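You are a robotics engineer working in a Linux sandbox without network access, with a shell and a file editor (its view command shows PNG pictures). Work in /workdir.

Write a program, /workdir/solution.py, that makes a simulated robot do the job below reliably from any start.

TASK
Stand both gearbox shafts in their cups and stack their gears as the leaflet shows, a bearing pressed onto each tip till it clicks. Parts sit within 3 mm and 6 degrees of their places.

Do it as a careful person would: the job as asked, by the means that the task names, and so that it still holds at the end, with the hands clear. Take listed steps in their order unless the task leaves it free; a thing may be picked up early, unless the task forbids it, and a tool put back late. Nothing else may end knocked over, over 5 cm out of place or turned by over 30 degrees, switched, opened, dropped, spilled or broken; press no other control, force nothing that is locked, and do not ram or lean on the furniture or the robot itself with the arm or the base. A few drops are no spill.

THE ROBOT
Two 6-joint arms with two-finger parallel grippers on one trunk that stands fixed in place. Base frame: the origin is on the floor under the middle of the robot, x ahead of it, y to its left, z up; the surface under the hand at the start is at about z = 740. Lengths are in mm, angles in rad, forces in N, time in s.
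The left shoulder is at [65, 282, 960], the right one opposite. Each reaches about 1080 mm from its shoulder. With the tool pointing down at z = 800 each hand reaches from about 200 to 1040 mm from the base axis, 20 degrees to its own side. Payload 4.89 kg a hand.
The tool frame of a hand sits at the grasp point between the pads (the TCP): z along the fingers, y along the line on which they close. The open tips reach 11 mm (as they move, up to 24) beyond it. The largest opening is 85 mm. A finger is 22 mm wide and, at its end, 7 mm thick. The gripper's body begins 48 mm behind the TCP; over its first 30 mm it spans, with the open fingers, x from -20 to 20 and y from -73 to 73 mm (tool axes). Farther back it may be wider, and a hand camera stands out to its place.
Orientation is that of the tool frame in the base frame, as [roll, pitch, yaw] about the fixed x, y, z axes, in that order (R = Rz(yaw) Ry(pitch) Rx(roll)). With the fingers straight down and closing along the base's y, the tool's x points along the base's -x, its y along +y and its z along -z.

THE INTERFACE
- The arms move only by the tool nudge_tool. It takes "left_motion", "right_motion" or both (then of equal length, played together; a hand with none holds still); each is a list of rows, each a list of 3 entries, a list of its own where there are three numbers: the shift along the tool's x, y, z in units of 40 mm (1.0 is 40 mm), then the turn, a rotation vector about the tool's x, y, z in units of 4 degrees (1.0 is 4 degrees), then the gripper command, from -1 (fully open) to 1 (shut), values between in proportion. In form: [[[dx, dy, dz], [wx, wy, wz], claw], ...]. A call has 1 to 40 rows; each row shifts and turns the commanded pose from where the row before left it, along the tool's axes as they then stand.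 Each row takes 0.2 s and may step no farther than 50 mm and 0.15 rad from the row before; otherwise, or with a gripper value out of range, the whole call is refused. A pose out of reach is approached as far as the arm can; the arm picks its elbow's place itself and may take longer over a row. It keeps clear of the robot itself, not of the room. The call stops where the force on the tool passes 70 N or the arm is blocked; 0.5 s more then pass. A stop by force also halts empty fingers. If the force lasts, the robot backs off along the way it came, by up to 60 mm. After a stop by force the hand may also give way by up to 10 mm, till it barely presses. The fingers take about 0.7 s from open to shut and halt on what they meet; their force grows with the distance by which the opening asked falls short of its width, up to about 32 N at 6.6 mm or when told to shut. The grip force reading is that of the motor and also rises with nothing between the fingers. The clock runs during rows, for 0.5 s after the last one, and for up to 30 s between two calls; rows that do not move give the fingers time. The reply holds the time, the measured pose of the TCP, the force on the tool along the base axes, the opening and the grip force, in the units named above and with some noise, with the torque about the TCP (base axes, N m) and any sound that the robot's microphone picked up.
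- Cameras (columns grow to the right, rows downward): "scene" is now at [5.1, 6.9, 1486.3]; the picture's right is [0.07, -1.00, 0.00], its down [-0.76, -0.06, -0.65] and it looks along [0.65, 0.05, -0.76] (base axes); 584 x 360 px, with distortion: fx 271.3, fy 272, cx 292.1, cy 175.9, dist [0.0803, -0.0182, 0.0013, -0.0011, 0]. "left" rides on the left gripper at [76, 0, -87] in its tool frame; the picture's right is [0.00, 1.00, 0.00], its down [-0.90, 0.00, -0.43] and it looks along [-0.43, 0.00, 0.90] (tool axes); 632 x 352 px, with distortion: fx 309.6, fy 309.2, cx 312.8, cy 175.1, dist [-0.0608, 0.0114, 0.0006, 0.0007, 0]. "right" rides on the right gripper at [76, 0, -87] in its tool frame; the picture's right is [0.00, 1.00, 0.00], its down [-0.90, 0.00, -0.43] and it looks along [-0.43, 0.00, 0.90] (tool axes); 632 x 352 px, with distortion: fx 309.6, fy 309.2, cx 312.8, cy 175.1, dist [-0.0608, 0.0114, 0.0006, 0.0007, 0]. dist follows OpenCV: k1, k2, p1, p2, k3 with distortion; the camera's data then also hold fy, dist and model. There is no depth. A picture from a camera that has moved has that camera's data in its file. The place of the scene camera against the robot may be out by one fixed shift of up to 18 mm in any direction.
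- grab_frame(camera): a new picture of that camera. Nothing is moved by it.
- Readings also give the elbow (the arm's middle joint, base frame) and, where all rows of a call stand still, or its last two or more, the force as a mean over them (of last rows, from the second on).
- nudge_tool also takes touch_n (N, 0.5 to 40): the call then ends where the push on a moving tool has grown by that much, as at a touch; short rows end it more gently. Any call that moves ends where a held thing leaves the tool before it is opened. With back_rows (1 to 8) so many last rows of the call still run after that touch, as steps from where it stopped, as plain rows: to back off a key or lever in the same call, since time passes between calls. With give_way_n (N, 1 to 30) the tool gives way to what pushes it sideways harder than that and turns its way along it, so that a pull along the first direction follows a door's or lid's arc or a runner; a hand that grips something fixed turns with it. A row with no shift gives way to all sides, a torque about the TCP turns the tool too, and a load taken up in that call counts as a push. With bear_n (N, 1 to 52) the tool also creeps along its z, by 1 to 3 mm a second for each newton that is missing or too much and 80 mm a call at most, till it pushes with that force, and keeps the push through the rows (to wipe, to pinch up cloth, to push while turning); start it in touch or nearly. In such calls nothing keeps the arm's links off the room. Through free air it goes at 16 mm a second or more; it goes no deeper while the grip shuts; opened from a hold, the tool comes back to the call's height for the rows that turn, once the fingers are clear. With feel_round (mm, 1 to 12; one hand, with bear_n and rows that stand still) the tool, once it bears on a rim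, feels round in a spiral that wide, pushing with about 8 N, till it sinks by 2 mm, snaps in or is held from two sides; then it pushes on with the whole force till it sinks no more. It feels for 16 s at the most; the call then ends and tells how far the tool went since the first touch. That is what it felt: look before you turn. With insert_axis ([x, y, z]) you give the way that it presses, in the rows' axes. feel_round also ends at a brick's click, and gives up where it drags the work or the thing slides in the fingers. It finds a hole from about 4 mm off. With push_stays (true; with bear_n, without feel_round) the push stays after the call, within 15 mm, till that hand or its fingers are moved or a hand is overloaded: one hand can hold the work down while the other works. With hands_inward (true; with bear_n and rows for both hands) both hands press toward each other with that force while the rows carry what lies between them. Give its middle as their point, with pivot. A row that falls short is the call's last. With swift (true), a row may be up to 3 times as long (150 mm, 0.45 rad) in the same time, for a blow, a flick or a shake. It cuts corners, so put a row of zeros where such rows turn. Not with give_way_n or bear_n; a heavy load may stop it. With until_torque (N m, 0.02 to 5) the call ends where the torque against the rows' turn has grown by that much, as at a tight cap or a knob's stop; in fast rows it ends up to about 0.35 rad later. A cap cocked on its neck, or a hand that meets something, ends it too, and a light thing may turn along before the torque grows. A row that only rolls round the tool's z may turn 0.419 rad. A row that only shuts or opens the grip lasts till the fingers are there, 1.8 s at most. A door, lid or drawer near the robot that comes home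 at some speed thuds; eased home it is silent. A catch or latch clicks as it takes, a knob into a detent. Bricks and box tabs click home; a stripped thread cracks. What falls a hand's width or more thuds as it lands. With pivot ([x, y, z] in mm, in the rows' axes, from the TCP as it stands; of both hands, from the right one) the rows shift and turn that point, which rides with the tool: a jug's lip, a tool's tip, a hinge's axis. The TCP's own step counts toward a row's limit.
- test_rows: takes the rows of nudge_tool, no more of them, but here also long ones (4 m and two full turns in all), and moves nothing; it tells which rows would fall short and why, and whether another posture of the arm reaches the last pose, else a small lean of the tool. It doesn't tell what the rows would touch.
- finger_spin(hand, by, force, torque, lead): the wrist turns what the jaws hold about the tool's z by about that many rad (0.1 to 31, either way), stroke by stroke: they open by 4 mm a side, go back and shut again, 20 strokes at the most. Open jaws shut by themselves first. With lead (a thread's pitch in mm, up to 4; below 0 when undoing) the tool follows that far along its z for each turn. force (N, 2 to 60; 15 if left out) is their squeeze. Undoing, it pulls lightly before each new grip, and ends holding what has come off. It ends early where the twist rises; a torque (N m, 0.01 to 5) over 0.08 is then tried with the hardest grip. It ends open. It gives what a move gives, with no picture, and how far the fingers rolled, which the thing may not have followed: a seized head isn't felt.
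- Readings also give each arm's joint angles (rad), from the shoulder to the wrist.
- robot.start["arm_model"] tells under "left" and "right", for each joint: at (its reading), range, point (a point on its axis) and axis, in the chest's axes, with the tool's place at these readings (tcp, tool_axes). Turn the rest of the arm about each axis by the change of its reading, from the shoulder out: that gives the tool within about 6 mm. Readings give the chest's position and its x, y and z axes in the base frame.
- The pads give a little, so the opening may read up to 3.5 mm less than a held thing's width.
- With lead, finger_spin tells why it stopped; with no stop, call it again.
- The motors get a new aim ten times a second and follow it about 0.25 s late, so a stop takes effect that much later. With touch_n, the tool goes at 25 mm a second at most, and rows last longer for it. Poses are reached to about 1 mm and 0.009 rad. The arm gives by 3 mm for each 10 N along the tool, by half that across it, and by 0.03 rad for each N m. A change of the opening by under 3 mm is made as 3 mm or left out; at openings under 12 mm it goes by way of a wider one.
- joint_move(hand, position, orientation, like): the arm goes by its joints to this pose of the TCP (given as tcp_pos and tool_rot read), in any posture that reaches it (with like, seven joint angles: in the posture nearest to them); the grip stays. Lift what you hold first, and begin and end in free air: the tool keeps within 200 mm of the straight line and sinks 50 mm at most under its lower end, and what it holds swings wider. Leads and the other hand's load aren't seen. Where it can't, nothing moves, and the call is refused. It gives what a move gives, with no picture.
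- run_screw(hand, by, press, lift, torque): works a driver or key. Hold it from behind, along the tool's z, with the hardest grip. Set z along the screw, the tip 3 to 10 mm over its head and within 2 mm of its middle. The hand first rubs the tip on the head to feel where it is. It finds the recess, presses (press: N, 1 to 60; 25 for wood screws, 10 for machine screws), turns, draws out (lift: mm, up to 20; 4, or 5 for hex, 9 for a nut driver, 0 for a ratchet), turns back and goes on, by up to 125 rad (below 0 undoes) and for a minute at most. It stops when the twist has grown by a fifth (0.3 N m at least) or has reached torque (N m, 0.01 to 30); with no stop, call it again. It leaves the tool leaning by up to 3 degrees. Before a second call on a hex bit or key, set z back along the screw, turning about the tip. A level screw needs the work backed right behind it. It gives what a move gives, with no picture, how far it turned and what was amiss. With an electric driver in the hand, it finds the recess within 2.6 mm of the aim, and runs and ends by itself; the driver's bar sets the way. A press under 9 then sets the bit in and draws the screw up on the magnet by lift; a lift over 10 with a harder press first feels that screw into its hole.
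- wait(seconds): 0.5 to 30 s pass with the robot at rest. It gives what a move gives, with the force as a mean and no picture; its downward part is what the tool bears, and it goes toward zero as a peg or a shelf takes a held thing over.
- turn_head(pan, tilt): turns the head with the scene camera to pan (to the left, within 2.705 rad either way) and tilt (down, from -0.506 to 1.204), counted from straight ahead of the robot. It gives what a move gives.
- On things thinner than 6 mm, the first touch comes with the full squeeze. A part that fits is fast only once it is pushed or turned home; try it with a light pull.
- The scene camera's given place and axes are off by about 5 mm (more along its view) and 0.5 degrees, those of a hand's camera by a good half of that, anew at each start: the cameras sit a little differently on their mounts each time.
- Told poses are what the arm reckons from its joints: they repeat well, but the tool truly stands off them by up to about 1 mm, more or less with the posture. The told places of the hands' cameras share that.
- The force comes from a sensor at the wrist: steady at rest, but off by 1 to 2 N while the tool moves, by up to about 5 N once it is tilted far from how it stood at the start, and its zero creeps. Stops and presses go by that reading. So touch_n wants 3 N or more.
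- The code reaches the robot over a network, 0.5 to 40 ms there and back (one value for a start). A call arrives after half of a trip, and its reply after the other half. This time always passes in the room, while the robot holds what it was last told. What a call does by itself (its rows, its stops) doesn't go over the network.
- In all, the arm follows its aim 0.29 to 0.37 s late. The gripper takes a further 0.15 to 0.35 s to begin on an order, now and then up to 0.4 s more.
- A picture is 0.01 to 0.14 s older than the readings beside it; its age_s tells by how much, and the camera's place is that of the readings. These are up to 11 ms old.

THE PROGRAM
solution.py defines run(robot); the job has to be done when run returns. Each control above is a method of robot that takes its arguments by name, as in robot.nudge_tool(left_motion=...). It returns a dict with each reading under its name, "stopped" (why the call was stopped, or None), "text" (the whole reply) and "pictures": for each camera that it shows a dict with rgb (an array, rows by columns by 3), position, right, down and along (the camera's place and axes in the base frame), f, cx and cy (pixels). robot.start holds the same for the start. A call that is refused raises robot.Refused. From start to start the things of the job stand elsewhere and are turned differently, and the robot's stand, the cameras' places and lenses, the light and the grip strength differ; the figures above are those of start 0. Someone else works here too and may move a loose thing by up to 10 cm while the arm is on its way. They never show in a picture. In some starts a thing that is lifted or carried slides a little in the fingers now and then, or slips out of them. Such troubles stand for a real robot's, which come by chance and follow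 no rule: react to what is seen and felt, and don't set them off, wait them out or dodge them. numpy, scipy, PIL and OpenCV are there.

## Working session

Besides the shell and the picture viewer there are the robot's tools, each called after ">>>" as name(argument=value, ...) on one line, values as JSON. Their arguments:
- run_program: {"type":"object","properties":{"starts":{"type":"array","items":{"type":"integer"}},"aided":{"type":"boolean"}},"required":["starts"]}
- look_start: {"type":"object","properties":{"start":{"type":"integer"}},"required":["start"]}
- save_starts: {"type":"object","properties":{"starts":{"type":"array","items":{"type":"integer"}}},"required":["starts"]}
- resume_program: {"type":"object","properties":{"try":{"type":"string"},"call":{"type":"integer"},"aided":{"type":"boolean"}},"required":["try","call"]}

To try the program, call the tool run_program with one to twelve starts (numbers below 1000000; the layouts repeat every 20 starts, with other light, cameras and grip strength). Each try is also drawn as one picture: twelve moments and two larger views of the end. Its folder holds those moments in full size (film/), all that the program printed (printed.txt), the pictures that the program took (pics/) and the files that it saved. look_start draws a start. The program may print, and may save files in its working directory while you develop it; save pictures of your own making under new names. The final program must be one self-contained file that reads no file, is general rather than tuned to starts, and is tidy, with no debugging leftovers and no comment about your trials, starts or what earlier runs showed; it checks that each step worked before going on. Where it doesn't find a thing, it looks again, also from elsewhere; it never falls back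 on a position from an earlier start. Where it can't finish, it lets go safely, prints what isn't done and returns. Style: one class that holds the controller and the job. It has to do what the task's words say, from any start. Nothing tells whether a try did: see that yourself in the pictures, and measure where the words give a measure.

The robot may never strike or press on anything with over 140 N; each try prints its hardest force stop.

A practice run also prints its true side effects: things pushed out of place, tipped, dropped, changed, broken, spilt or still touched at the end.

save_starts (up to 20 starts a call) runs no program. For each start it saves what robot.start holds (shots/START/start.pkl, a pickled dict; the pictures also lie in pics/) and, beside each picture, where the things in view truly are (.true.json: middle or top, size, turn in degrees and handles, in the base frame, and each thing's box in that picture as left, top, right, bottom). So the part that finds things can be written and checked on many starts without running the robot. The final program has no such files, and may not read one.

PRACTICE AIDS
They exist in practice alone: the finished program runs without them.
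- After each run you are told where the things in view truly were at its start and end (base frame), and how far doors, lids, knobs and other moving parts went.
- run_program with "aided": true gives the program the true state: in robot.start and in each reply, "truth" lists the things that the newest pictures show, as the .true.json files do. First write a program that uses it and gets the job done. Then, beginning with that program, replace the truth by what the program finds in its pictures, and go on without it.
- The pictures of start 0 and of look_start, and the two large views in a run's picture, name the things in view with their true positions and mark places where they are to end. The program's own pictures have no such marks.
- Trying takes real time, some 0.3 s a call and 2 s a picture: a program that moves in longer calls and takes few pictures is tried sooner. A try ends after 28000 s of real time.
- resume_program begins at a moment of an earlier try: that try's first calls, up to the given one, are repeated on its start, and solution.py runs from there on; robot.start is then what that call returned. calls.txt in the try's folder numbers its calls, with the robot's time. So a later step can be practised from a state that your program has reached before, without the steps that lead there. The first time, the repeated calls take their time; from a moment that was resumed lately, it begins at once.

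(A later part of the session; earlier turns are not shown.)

```bash
cd /workdir; sed -n 300,584p p2.py
```

```text
        return seen if seen.score > 0.25 else None, views

    def locate(self, kind, cup):
        """Look closely at a part of a kind, searching for it if need be."""
        sweeps = list(SWEEPS)
        for _ in range(8):
            thing = self.choose(kind, cup)
            if thing:
                self.forget(thing)
                seen, views = self.inspect_shaft(thing) if kind in SHAFTS else self.inspect_ring(thing)
                if seen:
                    self.loose.append(seen)
                    return seen
                self.notice(views)
            elif sweeps:
                self.survey(*sweeps.pop(0))
        raise RuntimeError('no %s was found' % kind.name)

    # ------------------------------------------------------------------------------ picking

    def touch(self, hand, start, depth, opening, axes=DOWN):
        """Lower the fingertips from a place. Gives the height at which they meet something, or None."""
        tips = np.array([-11 * np.sign(round(axes[2, 0], 1)), 0, reach(opening)])
        above = pose(start, axes) @ pose(-tips)
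        if self.travel(hand, above, opening) and self.feel(hand, pose(-depth * UP) @ above) > 1.2:
            return apply(self.tool(hand), tips)[2]
        return None

    def obstacles(self, apart_from=None):
        things = [thing for thing in self.loose + self.placed() if thing is not apart_from]
        stand = [block(self.stand @ pose(PLATE * UP), 55, 100, 0)]
        stand += [block(self.stand @ pose(at), 0, 0, 19) for at in CUPS]
        return np.array(self.fixtures + stand + [one for thing in things for one in blocks_of(thing)])

    def gauge_shaft(self, thing, grasp):
        """Correct the height and the slope of a lying shaft by touching its splines in two places."""
        spine = [apply(thing.pose, along * UP) for along in (56, 97)]
        for place in spine:
            felt = self.touch(grasp.hand, place + 24 * UP, 28, 0, grasp.tool[:3, :3])
            if felt is None:
                return
            place[2] = felt - SPLINE_RADIUS
        thing.pose = pose(spine[0], turn(*lean(unit(spine[1] - spine[0])))) @ pose(-56 * UP)

    def last_look(self, hand, thing):
        """The part as it lies between the open fingers, or None if it is not there any more."""
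        view = without(self.look(hand), self.placed())
        if thing.kind in SHAFTS:
            seen = fit_shaft([view], thing.kind, thing.pose)
        else:
            seen = fit([view], thing.kind, [thing.pose], lattice((3, 3, 0), 0.75), (3, 3, 0, 0, 0, 5))
        return seen if seen.score > 0.17 and norm(middle(seen) - middle(thing)) < 3.5 else None

    def pick(self, thing):
        """Take a part and lift it a little. Tells whether the fingers got hold of it."""
        blocks = self.obstacles(thing)
        if thing.kind in SHAFTS:
            self.gauge_shaft(thing, plan_grasp(thing, blocks, self.pivots, self.failed))
        grasp = plan_grasp(thing, blocks, self.pivots, self.failed)
        hand, across = grasp.hand, grasp.tool[:3, 1]
        back = unit(UP - across[2] * across)
        above = pose(30 * back) @ grasp.tool
        if grasp.room < 0 and self.travel(hand, pose(120 * UP) @ above, grasp.opening):
            arrived = self.feel(hand, above) < 2
        else:
            arrived = self.travel(hand, above, grasp.opening)
        seen = arrived and self.feel(hand, grasp.tool) < 2.5 and self.last_look(hand, thing)
        if seen:
            aside = (middle(seen) - self.tool(hand)[:3, 3]) @ across
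            if abs(aside) > 0.8:
                self.shift(hand, aside * across)
            if thing.kind is WASHER and grasp.room < 2.5:
                self.feel(hand, pose(-4 * back) @ self.aim[hand])
            self.grip(hand, 0)
        if not seen or abs(self.width(hand) - thing.kind.width) > 1.5:
            self.failed.append(grasp.tool)
            self.grip(hand, grasp.opening)
            self.shift(hand, 30 * back, 10)
            return False
        self.forget(thing)
        self.load = SimpleNamespace(kind=thing.kind, hand=hand, pose=centred(seen, self.tool(hand)))
        away = self.way_out(seen)
        if away.any():
            self.feel(hand, pose(away + 0.6 * UP) @ self.aim[hand], 6)
        self.feel(hand, pose(16 * UP) @ self.aim[hand], 12)
        return True

    def way_out(self, thing):
        """The level shift that takes a part out from under the washers which overhang it."""
        shift = np.zeros(3)
        for other in self.loose:
            away = middle(thing) - middle(other)
            if other.kind is WASHER and away[2] < -3:
                shift[:2] += unit(away[:2]) * max(3 + (thing.kind.width + WASHER.width) / 2 - norm(away[:2]), 0)
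        return shift

    def release(self):
        """Open the fingers, whether or not the load is still between them, and draw back."""
        hand, width = self.load.hand, self.load.kind.width
        self.load = None
        self.grip(hand, width + 9)
        self.shift(hand, 12 * UP, 6)

    def lay_down(self):
        """Set the load on the freest spot of the table before the board, ready for a better grip."""
        hand, blocks = self.load.hand, self.obstacles()[1:]
        spots = apply(self.board, [(-220, SIDES[hand] * y, TABLE) for y in range(60, 301, 40)])
        spot = spots[gaps(spots, blocks)[0].min(1).round(-1).argmax()]
        if self.travel(hand, laid_at(self.load, spot + 50 * UP)):
            self.feel(hand, laid_at(self.load, spot - 2 * UP))

    # ------------------------------------------------------------------------------ fitting parts

    def on_axis(self, cup, height):
        return apply(self.stand, CUPS[cup] + height * UP)

    def load_height(self):
        return (self.tool(self.load.hand) @ self.load.pose)[2, 3] - self.height(0)

    def seat(self, kind, cup):
        """The height at which the lower face of the next part comes to rest."""
        if kind in SHAFTS:
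            return CUP_FLOOR
        if kind is BEARING:
            return SHOULDER
        below = [part for part in self.built if part.cup == cup and part.kind is not BUSH][-1]
        return below.pose[2, 3] + (below.kind.steps[1][2] if below.kind in SHAFTS else below.kind.height)

    def follow_load(self, view):
        """See how the load sits between the fingers."""
        load, tool = self.load, self.tool(self.load.hand)
        where = tool @ load.pose
        if load.kind in SHAFTS:
            seen = fit([view], load.kind, [where], lattice((8,), 0.5) * where[:3, 2], (0, 0, 3, 0, 0, 0), where[:3, :3])
        else:
            axes = tool[:3, :3]
            seen = fit([view], load.kind, [where], lattice((1, 0, 0), 0.5) @ axes.T, (1, 0.3, 0, 0, 0, 5), axes)
            centre = pose(middle(seen), axes)
            guesses = [centre @ pose(axes=turn(y=pitch)) @ inv(centre) @ where for pitch in (0, -8, 8, -16, 16)]
            slid = fit([view], load.kind, guesses, lattice((7, 0, 7), 0.7) @ axes.T, (3, 0.3, 3, 0, 8, 5), axes)
            shifted = norm(project(view, middle(slid)) - project(view, apply(tool, middle(load)))) > 6
            tipped = slid.pose[:3, 2] @ where[:3, 2] < 0.995
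            if (shifted or tipped) and slid.score > 1.3 * seen.score:
                seen = slid
        if seen.score > (0.08 if load.kind in SHAFTS else 0.17):
            load.pose = inv(tool) @ seen.pose

    def follow_stand(self, view):
        """See where the stand is now. Tells whether it is about where it was."""
        load = SimpleNamespace(kind=self.load.kind, pose=self.tool(self.load.hand) @ self.load.pose)
        stand = fit([without(view, self.placed() + [load])], STAND, [self.stand], lattice((6, 6, 0), 1),
                    (5, 5, 2, 0, 0, 5))
        if stand.score > 0.22:
            self.stand = pose((*stand.pose[:2, 3], self.height(0)), stand.pose[:3, :3])
        return stand.score > 0.22

    def over(self, cup, height, aside=(0, 0), spin=0):
        return held_over(self.load, self.on_axis(cup, height) + (*aside, 0), heading(self.stand[:3, :3]) + spin)

    def line_up(self, cup, height):
        """Bring the load over a cup and look at both. Tells whether the load is still held."""
        hand = self.load.hand
        for _ in range(3):
            self.travel(hand, self.over(cup, height))
            if not self.keeps_load():
                return False
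            view = self.look(hand)
            self.follow_load(view)
            if self.follow_stand(view):
                return True
            self.find_stand(hand)
        raise RuntimeError('the gear stand was not seen under the part')

    def enter(self, cup, mouth, goal, needed):
        """Lower the load past a mouth by the needed depth, feeling for the way in. Gives the shift that worked."""
        hand = self.load.hand
        for aside in ((0, 0), (1.3, 0), (-1.3, 0), (0, 1.3), (0, -1.3), (2.6, 0), (-2.6, 0), (4, 0), (-4, 0)):
            self.move(hand, self.over(cup, mouth + 5, aside), 8)
            if self.keeps_load():
                self.feel(hand, self.over(cup, goal, aside))
            if not self.keeps_load():
                break
            if self.load_height() < mouth - needed:
                return aside
            self.shift(hand, (mouth + 5 - self.load_height()) * UP, 8)
        return None

    def pass_shoulder(self, cup, goal, aside):
        """Turn and shift a ring that rests on the ends of the splines till it starts down them."""
        spins = [(0, 0, 20), (0, 0, -20)] if self.load.kind.keyed else []
        for *nudge, spin in spins + [(1, 0, 0), (-1, 0, 0), (0, 1, 0), (0, -1, 0)]:
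            if self.load_height() < max(goal + 2, SHOULDER - 4) or not self.keeps_load():
                return
            self.shift(self.load.hand, (SHOULDER + 1 - self.load_height()) * UP, 4)
            self.move(self.load.hand, self.over(cup, SHOULDER + 1, np.add(aside, nudge), spin))
            self.feel(self.load.hand, self.over(cup, goal, np.add(aside, nudge), spin))

    def deliver(self, cup):
        """Lower a shaft into its cup, or feed a ring down as far as the palm allows. Tells whether it went in."""
        kind = self.load.kind
        if abs(pitch_of(self.load)) > STEEPEST or not self.line_up(cup, 10 if kind in SHAFTS else TIP + 13):
            return False
        if kind in SHAFTS:
            return bool(self.enter(cup, 0, CUP_FLOOR + 1, 10))
        goal = max(self.seat(kind, cup) + 3, TIP - 44 - self.load.pose[2, 3])
        aside = self.enter(cup, TIP, goal, 6)
        if aside:
            self.pass_shoulder(cup, goal, aside)
        return bool(aside)

    def excess(self, hand, kind, cup):
        """By how much the top of the stack is felt above where the new part's should be."""
        top = self.seat(kind, cup) + kind.height
        opening = 0 if kind in SHAFTS else 40 if kind is LARGE_DRILLED else 19.5
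        palm_in_the_way = top < TIP - 64
        felt = self.touch(hand, self.on_axis(cup, TIP + 12), TIP + 17 - top, opening,
                          pointing(heading(self.stand[:3, :3]), -30 * palm_in_the_way))
        return -5 if felt is None else felt - self.height(top)

    def jog(self, hand, kind, cup, height, spin):
        """Take a ring that has caught on the shaft, turn it a little and let it go again."""
        place = self.on_axis(cup, max(height + min(kind.height - 5, 2), TIP - 68) + reach(kind.width))
        yaw = heading(self.stand[:3, :3])
        self.travel(hand, pose(place + 25 * UP, pointing(yaw)), kind.width + 9)
        self.feel(hand, pose(place, pointing(yaw)))
        self.grip(hand, 0)
        if abs(self.width(hand) - kind.width) < 2:
            self.feel(hand, pose(4 * UP) @ self.aim[hand], 8)
            self.move(hand, pose(self.aim[hand][:3, 3], pointing(yaw + spin)))
        self.grip(hand, kind.width + 9)

    def settled(self, hand, kind, cup):
        """Feel whether the part is in its place, and help it down if it has caught on the way."""
        for spin in (22, 22, -15, 30, -22, 0):
            excess = self.excess(hand, kind, cup)
            if excess < 1.7 or kind in SHAFTS:
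                return abs(excess) < min(kind.height - 0.6, 3)
            self.jog(hand, kind, cup, self.seat(kind, cup) + excess, spin)
        raise RuntimeError('the %s does not go down to its place' % kind.name)

    def press_bearing(self, hand, cup):
        for force in (30, 40):
            self.touch(hand, self.on_axis(cup, TIP + 4), 16, 17, pointing(heading(self.stand[:3, :3])))
            self.shift(hand, -25 * UP, 1.5, touch_n=force)
            self.rise(hand)
            if self.clicked:
                return
        raise RuntimeError('the bearing did not click')

    def install(self, kind, cup):
        self.clicked = False
        for _ in range(10):
            if not self.pick(self.locate(kind, cup)):
                continue
            hand = self.load.hand
            if not self.deliver(cup) and self.keeps_load():
                self.lay_down()
            self.release()
            left_at = self.tool(hand)[:3, 3]
            if norm((left_at - self.on_axis(cup, 0))[:2]) < 25 and self.settled(hand, kind, cup):
                if kind is BEARING:
                    self.press_bearing(hand, cup)
                self.built.append(SimpleNamespace(kind=kind, cup=cup, pose=pose(CUPS[cup] + self.seat(kind, cup) * UP)))
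                return
            self.notice(self.look_about(left_at))
        raise RuntimeError('the %s could not be put in place' % kind.name)

    def run(self):
        try:
            self.set_up()
            for kind, cup in LEAFLET:
                self.install(kind, cup)
            print('Both shafts are built and both bearings have clicked.')
        except (RuntimeError, self.robot.Refused) as trouble:
            print('Stopped: %s.' % trouble)
            print('Not done: %s.' % ', '.join(kind.name for kind, _ in LEAFLET[len(self.built):]))
            if self.load:
                self.lay_down()
                self.release()
        for hand in SIDES:
            self.park(hand)


def run(robot):
    GearboxJob(robot).run()
```

```bash
cd /workdir; cat dbg.py drops.py mk.sh; cat rv.py; cat an.py st.py rp.py
```

```text
# ======== development wrapper ========
import pickle, time, traceback
np.set_printoptions(precision=1, suppress=True, linewidth=200)
class Rec:
    def __init__(s, robot):
        s.r = robot; s.start = robot.start; s.Refused = robot.Refused; s.n = 0; s.np = 0; s.truth = robot.start.get('truth')
        s.f = open('rec.pkl', 'wb') if type(robot).__name__ != 'Fake' else None
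        s.save('start', {}, robot.start)
    def save(s, name, k, r):
        r = dict(r); r['pictures'] = {c: {**p, 'rgb': cv2.imencode('.png', p['rgb'], [cv2.IMWRITE_PNG_COMPRESSION, 1])[1]} for c, p in (r.get('pictures') or {}).items()} if s.f else 0
        if s.f: pickle.dump((name, k, r), s.f); s.f.flush()
    def __getattr__(s, name):
        def call(**k):
            r = getattr(s.r, name)(**k); s.n += 1; s.save(name, k, r); s.truth = r.get('truth') or s.truth
            st = r.get('stopped') or ''
            if r.get('heard') or (st and 'changed by' not in st) or 'out of reach' in r.get('text', ''):
                log('    !', r.get('heard'), st[:70], 'REACH' if 'out of reach' in r.get('text', '') else '', r.get('left_tcp_pos' if 'left_motion' in k else 'right_tcp_pos'))
            return r
        return call
G = SimpleNamespace()
def log(*a): print('[%d]' % G.rec.n, *a, file=G.out, flush=True)
def fmt(x):
    if isinstance(x, Kind): return x.name
    if isinstance(x, SimpleNamespace) and hasattr(x, 'kind'):
        t = min(G.rec.truth or [], key=lambda t: norm(middle(x) - t['centre']), default=None)
        e = ' err%s' % (middle(x) - t['centre']) + ('/%d' % t['tilt'] if t['tilt'] else '') if t and norm(middle(x) - t['centre']) < 15 else ''
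        return '<%s %s lean%s s%.2f%s>' % (x.kind.name, middle(x), lean(x.pose[:3, 2])[:2], getattr(x, 'score', 0), e)
    if isinstance(x, SimpleNamespace) and hasattr(x, 'room'):
        return '<yaw %d lean%s open %.0f room %.1f cost %.1f z %.1f>' % (heading(x.tool[:3, :3] @ DOWN), lean(-x.tool[:3, 2])[:2], x.opening, x.room, x.cost, x.tool[2, 3])
    if isinstance(x, SimpleNamespace): return 'v'
    if isinstance(x, np.ndarray): return str(x[:3, 3]) if x.shape == (4, 4) else str(x) if x.size < 5 else '#'
    if isinstance(x, (list, tuple)): return '(' + ','.join(map(fmt, x)) + ')' if len(x) < 5 else '..'
    if isinstance(x, float): return '%.1f' % x
    return str(x)
def traced(f, after=None, args=True):
    def g(*a, **k):
        t = time.process_time(); r = f(*a, **k); t = time.process_time() - t
        log(f.__name__, ' '.join(fmt(x) for x in a if not isinstance(x, GearboxJob)) if args else '', '->', fmt(r), after(a[0]) if after else '', '%.0fs' % t if t > 3 else '')
        return r
    return g
def held(j): return fmt(SimpleNamespace(kind=j.load.kind, pose=j.tool(j.load.hand) @ j.load.pose)) + ' in hand %s' % middle(j.load) if j.load else ''
J = GearboxJob
for n in ('excess', 'jog', 'enter', 'pass_shoulder', 'press_bearing', 'lay_down', 'deliver', 'survey', 'inspect_ring', 'inspect_shaft', 'touch'): setattr(J, n, traced(getattr(J, n)))
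J.last_look = traced(J.last_look, args=False)
J.calibrate = traced(J.calibrate, lambda j: [m[:3, 3] for m in j.mount.values()])
J.find_stand = traced(J.find_stand, lambda j: j.stand[:3, 3])
J.follow_stand = traced(J.follow_stand, lambda j: j.stand[:3, 3])
J.follow_load = traced(J.follow_load, held)
J.gauge_shaft = traced(J.gauge_shaft)
J.pick = traced(J.pick, held, False)
J.notice = traced(J.notice, lambda j: 'missing %s' % [k.name for k in j.missing(RINGS + SHAFTS)] + ''.join('\n      ' + fmt(t) for t in j.loose))
_feel = J.feel
def feel(j, hand, goal, force=4):
    r = _feel(j, hand, goal, force)
    if j.load and r > 1.5: log('      feel left %.1f h %.1f F' % (r, j.load_height()), j.reply[hand + '_wrist_force'], j.reply[hand + '_torque'], held(j))
    return r
J.feel = feel
plan_grasp = traced(plan_grasp, args=False)
_install = J.install
def save_state(j):
    if G.rec.f: pickle.dump({k: v for k, v in vars(j).items() if k not in ('robot', 'reply', 'loose', 'built')} | {k: [{**vars(t), 'kind': t.kind.name} for t in getattr(j, k)] for k in ('loose', 'built')}, open('state%d.pkl' % G.rec.n, 'wb'))
def install(j, kind, cup):
    log('=====', len(j.built), kind.name, 't', j.reply['t']); save_state(j); _install(j, kind, cup)
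def finish():
    import resource; print('cpu %.0f rss %d' % (time.process_time(), resource.getrusage(0).ru_maxrss / 1e3))
J.install = install
def run(robot):
    G.rec = Rec(robot); G.out = open('log.txt', 'w') if G.rec.f else None
    GearboxJob(G.rec).run()
    finish()

# ======== practice: let parts go on purpose ========
STARTS = {0: [664, 309, 1058], 1: [523, 202, 1050], 2: [649, 328, 1043], 3: [553, 277, 1071], 4: [636, 209, 1019], 5: [654, 294, 1086], 6: [540, 148, 1091], 7: [596, 268, 1098], 8: [645, 309, 1058], 9: [563, 287, 1058], 10: [562, 222, 1050], 11: [648, 274, 1035], 12: [609, 173, 1063], 13: [611, 449, 1086], 14: [629, 371, 1070], 15: [645, 251, 999], 16: [553, 92, 1034], 17: [596, 248, 1030], 18: [600, 131, 1041], 19: [682, 386, 993]}
def arm_drops(layouts, chance, kinds=None):
    _line_up = J.line_up
    def line_up(j, cup, height):
        lay = min(STARTS, key=lambda i: norm(np.subtract(STARTS[i], j.robot.start['left_tcp_pos'])))
        if not hasattr(G, 'rng'): G.rng = np.random.default_rng(int(j.mount['left'][2, 3] * -1000)); G.done = set()
        kind, hand = j.load.kind, j.load.hand
        first = len(j.built) not in G.done; G.done.add(len(j.built))
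        if lay in layouts and first and G.rng.random() < (kinds or {}).get(kind, chance):
            j.rise(hand); goal = j.over(cup, height); goal[2, 3] = j.clear_height(); u = G.rng.uniform(0.0, 0.9)
            if kind not in SHAFTS and G.rng.random() < 0.5: goal = goal @ pose(axes=turn(y=G.rng.uniform(0, 50)))
            def loose_play(hand, steps, **o):
                k = int(u * max(len(steps) - 3, 1))
                rows = [[(s[:3, 3] / 40).tolist(), (np.degrees(Rotation.from_matrix(s[:3, :3]).as_rotvec()) / 4).tolist(), 1 if i < k else 1 - 2 * (kind.width + 12) / 85] for i, s in enumerate(steps[:k + 2])]
                j.reply = j.robot.nudge_tool(**{hand + '_motion': rows}); return True
            j.play = loose_play; j.move(hand, goal); del j.play
            j.grip(hand, kind.width + 12); j.grip(hand, 0); log('DROP', kind.name, '%.2f' % u); return False
        return _line_up(j, cup, height)
    J.line_up = line_up
cat p1.py p2.py > final.py; if [ "$1" = final ]; then cp final.py solution.py; else cat final.py dbg.py > solution.py; fi
import glob, re, functools
from final import *
import final as S
from rp import load, dec
from u import L,W,grid
np.set_printoptions(precision=2,suppress=True,linewidth=200)
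KINDS={k.name:k for k in RINGS+SHAFTS}
load=functools.lru_cache(3)(load)
def job_at(run,call):
    R=load(run); ns=sorted(int(re.findall(r'state(\d+)',f)[0]) for f in glob.glob(f'runs/{run}/state*.pkl'))
    n=max([m for m in ns if m<=call] or ns[:1]); st=L(f'runs/{run}/state{n}.pkl')
    j=GearboxJob(SimpleNamespace(start=R[0][2],grab_frame=lambda camera:dec(R[call][2])))
    for k in ('loose','built'): st[k]=[SimpleNamespace(**{**t,'kind':KINDS[t['kind']]}) for t in st[k]]
    if 'steel' not in st and not getattr(job_at,'busy',0): st['steel']=steel_of(run)
    vars(j).update(st); j.reply=[r for _,_,r in R[:call+1] if 'left_tcp_pos' in r][-1]
    return j
def view(run,call):
    R=load(run); j=job_at(run,call); h=R[call][1]['camera']; v=j.look(h); v.tool=j.tool(h); v.job=j; v.hand=h; v.truth=R[call][2].get('truth'); v.w=j.width(h); return v
def frames(run): return [i for i,(n,k,r) in enumerate(load(run)) if n=='grab_frame']
def bright(im): return (255*(im/255.)**.6).astype(np.uint8)
def draw(v,th,half=60,zoom=2,mark=True):
    uv=seen_edges(v,th.kind,th.pose)[1]; c=(uv.min(0)+uv.max(0))/2
    A=np.array([[zoom,0,zoom*(half-c[0])],[0,zoom,zoom*(half-c[1])]])
    im=cv2.warpAffine(bright(v.rgb),A,(int(2*half*zoom),)*2,flags=cv2.INTER_CUBIC)
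    for q in np.round(uv*zoom+A[:,2]).astype(int):
        if mark and 0<=q.min() and q.max()<im.shape[0]: cv2.circle(im,tuple(map(int,q)),1,(255,0,255),-1)
    return im
def T(kind,p): return SimpleNamespace(kind=kind,pose=p)

@functools.lru_cache(None)
def steel_of(r):
    job_at.busy=1; n=min(int(re.findall(r'state(\d+)',f)[0]) for f in glob.glob(f'runs/{r}/state*.pkl')); fr=[c for c in frames(r) if c<=n]
    vs={h:view(r,[c for c in fr[:-12] if load(r)[c][1]['camera']==h][-1]) for h in SIDES}; job_at.busy=0
    return {h:steel_tint(v,v.job.stand) for h,v in vs.items()}
import sys,re,glob
# prints only the install blocks that were not plain
for d in sys.argv[1:]:
    txt=open(d+'/log.txt').read(); blocks=re.split(r'(?=\[\d+\] =====)',txt)
    print('#####',d,open(d+'/printed.txt').read().strip().replace('\n',' ')[:150])
    for b in blocks[1:]:
        odd=b.count('] inspect_')!=1 or 'jog' in b or 'put_back' in b or 'False' in b or re.search(r'enter .*-> (None|\((?!0,0))',b) or re.search(r'! (?!snap)',b)
        if odd:
            ls=[l for l in b.splitlines() if not l.startswith('      <')]
            print(ls[0],'|',' '.join(re.sub(r'\[\d+\]\s+','',l).split(' ')[0]+('!' if 'False' in l or '-> (None' in l or 'last_look  -> None' in l else '') for l in ls[1:] if not re.search(r'feel left|touch|follow_|plan_grasp',l)))
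import sys,re,collections,numpy as np
np.set_printoptions(precision=2,suppress=True)
S=collections.defaultdict(list); E=collections.defaultdict(list); X=collections.defaultdict(list); I=collections.defaultdict(list)
for d in sys.argv[1:]:
    for b in re.split(r'(?=\[\d+\] =====)',open(d+'/log.txt').read())[1:]:
        name=re.match(r'\[\d+\] ===== \d+ (.*) t ',b)[1]; last=b[b.rfind('] pick '):]
        hs=re.findall(r'feel left \S+ h (\S+)',last)
        if hs: S[name].append('/'.join(hs))
        m=re.search(r'follow_load.*err\[(.*?)\]',last)
        if m: E[name].append(np.array(m[1].split(),float))
        X[name]+=[float(x) for x in re.findall(r'excess .* -> (\S+)',last)]
        I[name]+=[float(x) for x in re.findall(r'inspect_\w+ .* -> \(<.*? s(\d\.\d+)',b)]
for n in X: print(n,len(E[n]),'err',np.median(E[n],0),np.std(E[n],0),'insp %.2f-%.2f'%(min(I[n]),max(I[n])),'exc',np.percentile(X[n],(0,50,100)),'|',' '.join(S[n]))
import pickle, cv2, numpy as np, sys
def load(run, pics=False):
    out=[]
    with open(f'runs/{run}/rec.pkl','rb') as f:
        while True:
            try: out.append(pickle.load(f))
            except Exception: break
    return out
def dec(r):
    r=dict(r); r['pictures']={c:{**p,'rgb':cv2.imdecode(p['rgb'],1)} for c,p in r['pictures'].items()}; return r
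if __name__=='__main__':
    R=load(sys.argv[1]); t=0
    for i in range(int(sys.argv[2]),int(sys.argv[3])+1):
        n,k,r=R[i]; h='left' if 'left_motion' in k or k.get('hand')=='left' else 'right'
        o={a:b for a,b in k.items() if 'motion' not in a}
        if 't' in r:
            print(i,h[0],len(k.get(h+'_motion',[])),o or '','dt %.1f'%(r['t']-t),r[h+'_tcp_pos'],r[h+'_tool_rot'],'w',r[h+'_grip_width'],'F',r[h+'_wrist_force'],r[h+'_torque'],(r['stopped'] or '')[:18],r.get('heard') or ''); t=r['t']
        else: print(i,n)
```

```bash
cd /workdir; python an.py runs/020_* | cut -c1-330; python st.py runs/020_* | cut -c1-300
```

```text
##### runs/020_start12 Both shafts are built and both bearings have clicked. cpu 66 rss 208
[428] ===== 13 collar t 729.1 | inspect_ring ! pick! inspect_ring last_look pick enter pass_shoulder deliver excess
##### runs/020_start13 Both shafts are built and both bearings have clicked. cpu 53 rss 208
[85] ===== 0 pinion shaft t 135.7 | inspect_shaft gauge_shaft last_look pick enter deliver excess
[147] ===== 1 flanged shaft t 248.8 | inspect_shaft gauge_shaft last_look pick enter deliver excess
##### runs/020_start16 Both shafts are built and both bearings have clicked. cpu 69 rss 208
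[257] ===== 6 collar t 456.8 | inspect_ring pick! inspect_ring last_look! pick! inspect_ring pick! inspect_ring last_look! pick! inspect_ring last_look pick enter pass_shoulder deliver excess
[446] ===== 12 steel necked gear t 769.2 | inspect_ring last_look! pick! inspect_ring last_look pick enter pass_shoulder deliver excess
##### runs/020_start18 Stopped: the pinion shaft could not be put in place. Not done: pinion shaft, flanged shaft, thrust washer, drilled gear, thrust washer, blue necked ge
[85] ===== 0 pinion shaft t 137.5 | inspect_shaft gauge_shaft last_look pick ! DROP deliver! notice inspect_shaft gauge_shaft last_look pick deliver! lay_down notice inspect_shaft! notice inspect_shaft gauge_shaft last_look! pick! inspect_shaft gauge_shaft last_look! pick! inspect_shaft gauge_shaft last_look! pick! inspect_shaft
##### runs/020_start2 Both shafts are built and both bearings have clicked. cpu 76 rss 208
[512] ===== 17 bearing t 855.3 | inspect_ring last_look pick enter deliver! lay_down notice inspect_ring last_look pick enter pass_shoulder deliver excess ! press_bearing
[605] ===== 18 bearing t 980.5 | inspect_ring last_look pick enter deliver! lay_down notice inspect_ring last_look pick enter pass_shoulder deliver excess ! press_bearing
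##### runs/020_start3 Both shafts are built and both bearings have clicked. cpu 75 rss 208
##### runs/020_start4 Both shafts are built and both bearings have clicked. cpu 54 rss 207
[85] ===== 0 pinion shaft t 130.4 | inspect_shaft gauge_shaft last_look pick enter deliver excess
[466] ===== 14 plain gear t 771.9 | inspect_ring last_look pick enter pass_shoulder deliver excess jog excess
[626] ===== 18 bearing t 999.3 | inspect_ring last_look pick enter deliver! lay_down notice inspect_ring last_look pick enter pass_shoulder deliver excess ! press_bearing
##### runs/020_start5 Both shafts are built and both bearings have clicked. cpu 72 rss 211
[85] ===== 0 pinion shaft t 130.8 | inspect_shaft gauge_shaft last_look pick ! DROP deliver! notice inspect_shaft gauge_shaft last_look pick deliver! lay_down notice inspect_shaft gauge_shaft last_look pick enter deliver excess
[188] ===== 1 flanged shaft t 327.0 | inspect_shaft gauge_shaft last_look pick deliver! lay_down notice inspect_shaft gauge_shaft last_look! pick! inspect_shaft gauge_shaft last_look pick enter deliver excess
[307] ===== 3 drilled gear t 527.6 | inspect_ring last_look pick ! DROP deliver! notice inspect_ring last_look pick enter pass_shoulder deliver excess
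[473] ===== 9 bush t 783.7 | inspect_ring last_look pick ! DROP deliver! notice inspect_ring last_look pick enter pass_shoulder deliver excess
[516] ===== 10 large drilled gear t 854.2 | inspect_ring last_look pick ! DROP deliver! notice inspect_ring last_look pick enter pass_shoulder deliver excess
[586] ===== 12 steel necked gear t 969.4 | inspect_ring last_look pick ! DROP deliver! notice inspect_ring last_look pick enter pass_shoulder deliver excess
[717] ===== 16 thrust washer t 1165.6 | inspect_ring last_look pick enter pass_shoulder deliver excess jog excess jog excess jog excess jog excess
[788] ===== 17 bearing t 1273.5 | inspect_ring last_look pick DROP deliver! notice inspect_ring last_look pick enter pass_shoulder deliver excess ! press_bearing
##### runs/020_start6 Both shafts are built and both bearings have clicked. cpu 77 rss 207
[85] ===== 0 pinion shaft t 133.4 | inspect_shaft gauge_shaft last_look pick enter deliver excess
[248] ===== 5 blue necked gear t 460.6 | inspect_ring last_look pick ! deliver! notice inspect_ring last_look pick enter pass_shoulder deliver excess
[389] ===== 10 large drilled gear t 680.0 | inspect_ring last_look pick ! deliver! excess notice inspect_ring last_look pick enter pass_shoulder deliver excess
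[577] ===== 17 bearing t 994.9 | inspect_ring last_look pick enter deliver! lay_down notice inspect_ring last_look pick enter deliver! lay_down notice inspect_ring last_look pick enter pass_shoulder deliver excess ! press_bearing
##### runs/020_start7 Both shafts are built and both bearings have clicked. cpu 111 rss 210
[85] ===== 0 pinion shaft t 133.1 | inspect_shaft gauge_shaft last_look pick ! DROP deliver! notice inspect_shaft gauge_shaft last_look pick deliver! lay_down notice inspect_shaft gauge_shaft last_look pick enter deliver excess
[186] ===== 1 flanged shaft t 334.8 | inspect_shaft gauge_shaft last_look pick ! DROP deliver! notice inspect_shaft gauge_shaft last_look pick enter deliver excess
[257] ===== 2 thrust washer t 453.4 | inspect_ring last_look pick ! DROP deliver! notice inspect_ring last_look pick enter pass_shoulder deliver excess
[421] ===== 8 thrust washer t 718.7 | inspect_ring last_look pick! inspect_ring last_look pick! inspect_ring last_look pick! inspect_ring pick! inspect_ring last_look pick! inspect_ring last_look pick! inspect_ring last_look pick! inspect_ring last_look ! pick DROP deliver! notice inspect_ring last_look pick enter pass_shoulder 
[623] ===== 12 steel necked gear t 1069.9 | inspect_ring last_look pick ! DROP deliver! notice inspect_ring last_look pick enter pass_shoulder deliver excess
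[678] ===== 13 collar t 1154.8 | inspect_ring last_look ! pick deliver! notice inspect_ring last_look pick enter pass_shoulder deliver excess
[769] ===== 16 thrust washer t 1296.4 | inspect_ring last_look pick DROP deliver! notice inspect_ring last_look pick enter pass_shoulder deliver excess jog excess
[856] ===== 18 bearing t 1431.0 | inspect_ring last_look pick ! DROP deliver! notice inspect_ring last_look pick enter pass_shoulder deliver excess ! press_bearing
##### runs/020_start8 Both shafts are built and both bearings have clicked. cpu 56 rss 208
[331] ===== 9 bush t 562.8 | inspect_ring last_look pick ! deliver! notice inspect_ring pick! inspect_ring last_look pick enter pass_shoulder deliver excess
[384] ===== 10 large drilled gear t 646.9 | inspect_ring last_look pick enter pass_shoulder deliver excess jog excess
[510] ===== 14 plain gear t 863.5 | inspect_ring pick! inspect_ring! notice inspect_ring last_look pick enter pass_shoulder deliver excess
[646] ===== 18 bearing t 1066.2 | inspect_ring last_look pick enter pass_shoulder deliver excess ! press_bearing
##### runs/020_start9 Stopped: the thrust washer could not be put in place. Not done: thrust washer, bush, large drilled gear, thrust washer, steel necked gear, collar, pla
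[85] ===== 0 pinion shaft t 136.3 | inspect_shaft gauge_shaft last_look pick ! DROP deliver! notice inspect_shaft gauge_shaft last_look pick deliver! lay_down notice inspect_shaft gauge_shaft last_look pick enter deliver excess
[185] ===== 1 flanged shaft t 330.8 | inspect_shaft gauge_shaft last_look pick ! DROP deliver! notice inspect_shaft gauge_shaft last_look pick deliver! lay_down notice inspect_shaft gauge_shaft last_look pick enter deliver excess
[341] ===== 3 drilled gear t 602.0 | inspect_ring last_look pick ! DROP deliver! notice inspect_ring last_look pick enter pass_shoulder deliver excess
[383] ===== 4 thrust washer t 670.3 | inspect_ring last_look pick DROP deliver! notice inspect_ring last_look pick enter pass_shoulder deliver excess
[450] ===== 6 collar t 773.8 | inspect_ring last_look pick ! DROP deliver! notice inspect_ring last_look pick enter pass_shoulder deliver excess
[493] ===== 7 small gear t 836.5 | inspect_ring last_look! pick! inspect_ring! notice inspect_ring last_look pick enter pass_shoulder deliver excess
[530] ===== 8 thrust washer t 891.2 | inspect_ring last_look pick! inspect_ring last_look pick! inspect_ring last_look pick! inspect_ring last_look pick! inspect_ring last_look pick! inspect_ring last_look pick! inspect_ring last_look ! pick! inspect_ring last_look pick! inspect_ring last_look pick! inspect_ring last_look pick!
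pinion shaft 11 err [ 0.6 -0.1  1. ] [0.4  0.31 0.56] insp 0.30-0.55 exc [-0.8 -0.6 -0.4] | -3.5/-1.1/-2.8/-2.3/-2.1/-0.6/-19.9 -2.7/-1.8/-2.1 -2.8/-2.6/-1.7/-18.6
flanged shaft 11 err [ 0.5 -0.1  0.4] [0.63 0.35 0.7 ] insp 0.34-0.70 exc [-0.8 -0.6 -0.4] | -4.7/-3.6/-4.0/-3.6/-12.1 -27.2 -10.5 -0.8/0.5/-2.3/-1.2/-1.9/0.5/-24.6
thrust washer 42 err [ 0.25  0.1  -0.05] [0.55 0.38 0.63] insp 0.64-0.89 exc [-0.5 -0.1  2.6] | 70.3 70.8
drilled gear 11 err [ 0.5 -0.1 -0.4] [0.57 0.33 0.82] insp 0.52-0.96 exc [-0.4 -0.2  0. ] | 
blue necked gear 11 err [ 0.9  0.1 -0.5] [0.41 0.45 0.72] insp 0.64-0.86 exc [-0.4 -0.2  0.1] | 69.5/69.6 70.6/67.9 70.2/67.0 67.6 69.2/68.9 69.6/66.5 70.6/68.2 70.4/67.3 70.4/68.5 70.5/67.0 68.0
collar 21 err [ 0.8  0.1 -0.3] [0.72 0.4  1.03] insp 0.27-0.82 exc [-0.4 -0.2  0.1] | 57.1 69.0 71.5
small gear 11 err [ 0.3 -0.1 -0.3] [0.53 0.35 0.46] insp 0.57-1.12 exc [-0.4  0.   0.1] | 70.3/67.1 68.9 70.4/67.0 70.4/67.0 71.2/67.9 71.1/68.5 70.4/68.3 67.9 70.8/70.3/67.9
bush 10 err [ 1.  -0.3 -0.1] [0.72 0.38 0.64] insp 0.71-0.89 exc [-1.  -0.9 -0.2] | 71.3/70.7/71.1
large drilled gear 10 err [ 0.8  -0.05 -0.3 ] [0.42 0.53 0.58] insp 0.92-1.17 exc [-0.3 -0.1  6.7] | 24.0 20.8
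steel necked gear 10 err [ 0.85  0.15 -0.45] [0.78 0.34 0.66] insp 0.64-0.97 exc [-0.4 -0.2  0.1] | 67.0 69.4/69.4/66.5 68.3 21.2 21.7 70.2/70.6 70.4/70.9/69.4 68.7 69.8/70.4/70.0 69.9/70.3/70.0/69.3/70.0/69.1/66.3
plain gear 10 err [0.3 0.2 0.2] [0.64 0.37 0.89] insp 0.60-0.84 exc [-0.3 -0.1 26.2] | 69.6/66.4 70.9 70.4/70.3/68.4 71.7/69.1/68.7 71.5/71.1/69.3/71.5/71.2/71.2/71.6 68.2 66.6 70.7/67.4
large plain gear 10 err [0.15 0.3  0.15] [0.39 0.22 0.47] insp 0.63-0.79 exc [-0.4 -0.2  0. ] | 70.4/67.7 70.3/67.5 67.5 67.5 72.1/71.4/71.4/71.6/69.1/71.4/72.0 70.7/66.9 70.6/70.5/68.0 69.9 70.8/70.6/70.5/70.5/67.6
bearing 0 err nan nan insp 0.72-0.90 exc [-0.3 -0.1  0.1] | 84.2 83.7/89.5/81.2 84.7/85.6
numpy/_core/fromnumeric.py:3860: RuntimeWarning: Mean of empty slice.
  return _methods._mean(a, axis=axis, dtype=dtype,
numpy/_core/_methods.py:144: RuntimeWarning: invalid value encountered in scalar divide
  ret = ret.dtype.type(ret / rcount)
numpy/_core/_methods.py:222: RuntimeWarning: Degrees of freedom <= 0 for slice
  ret = _var(a, axis=axis, dtype=dtype, out=out, ddof=ddof,
numpy/_core/_methods.py:180: RuntimeWarning: invalid value encountered in divide
  arrmean = um.true_divide(arrmean, div, out=arrmean,
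numpy/_core/_methods.py:214: RuntimeWarning: invalid value encountered in scalar divide
  ret = ret.dtype.type(ret / rcount)
```

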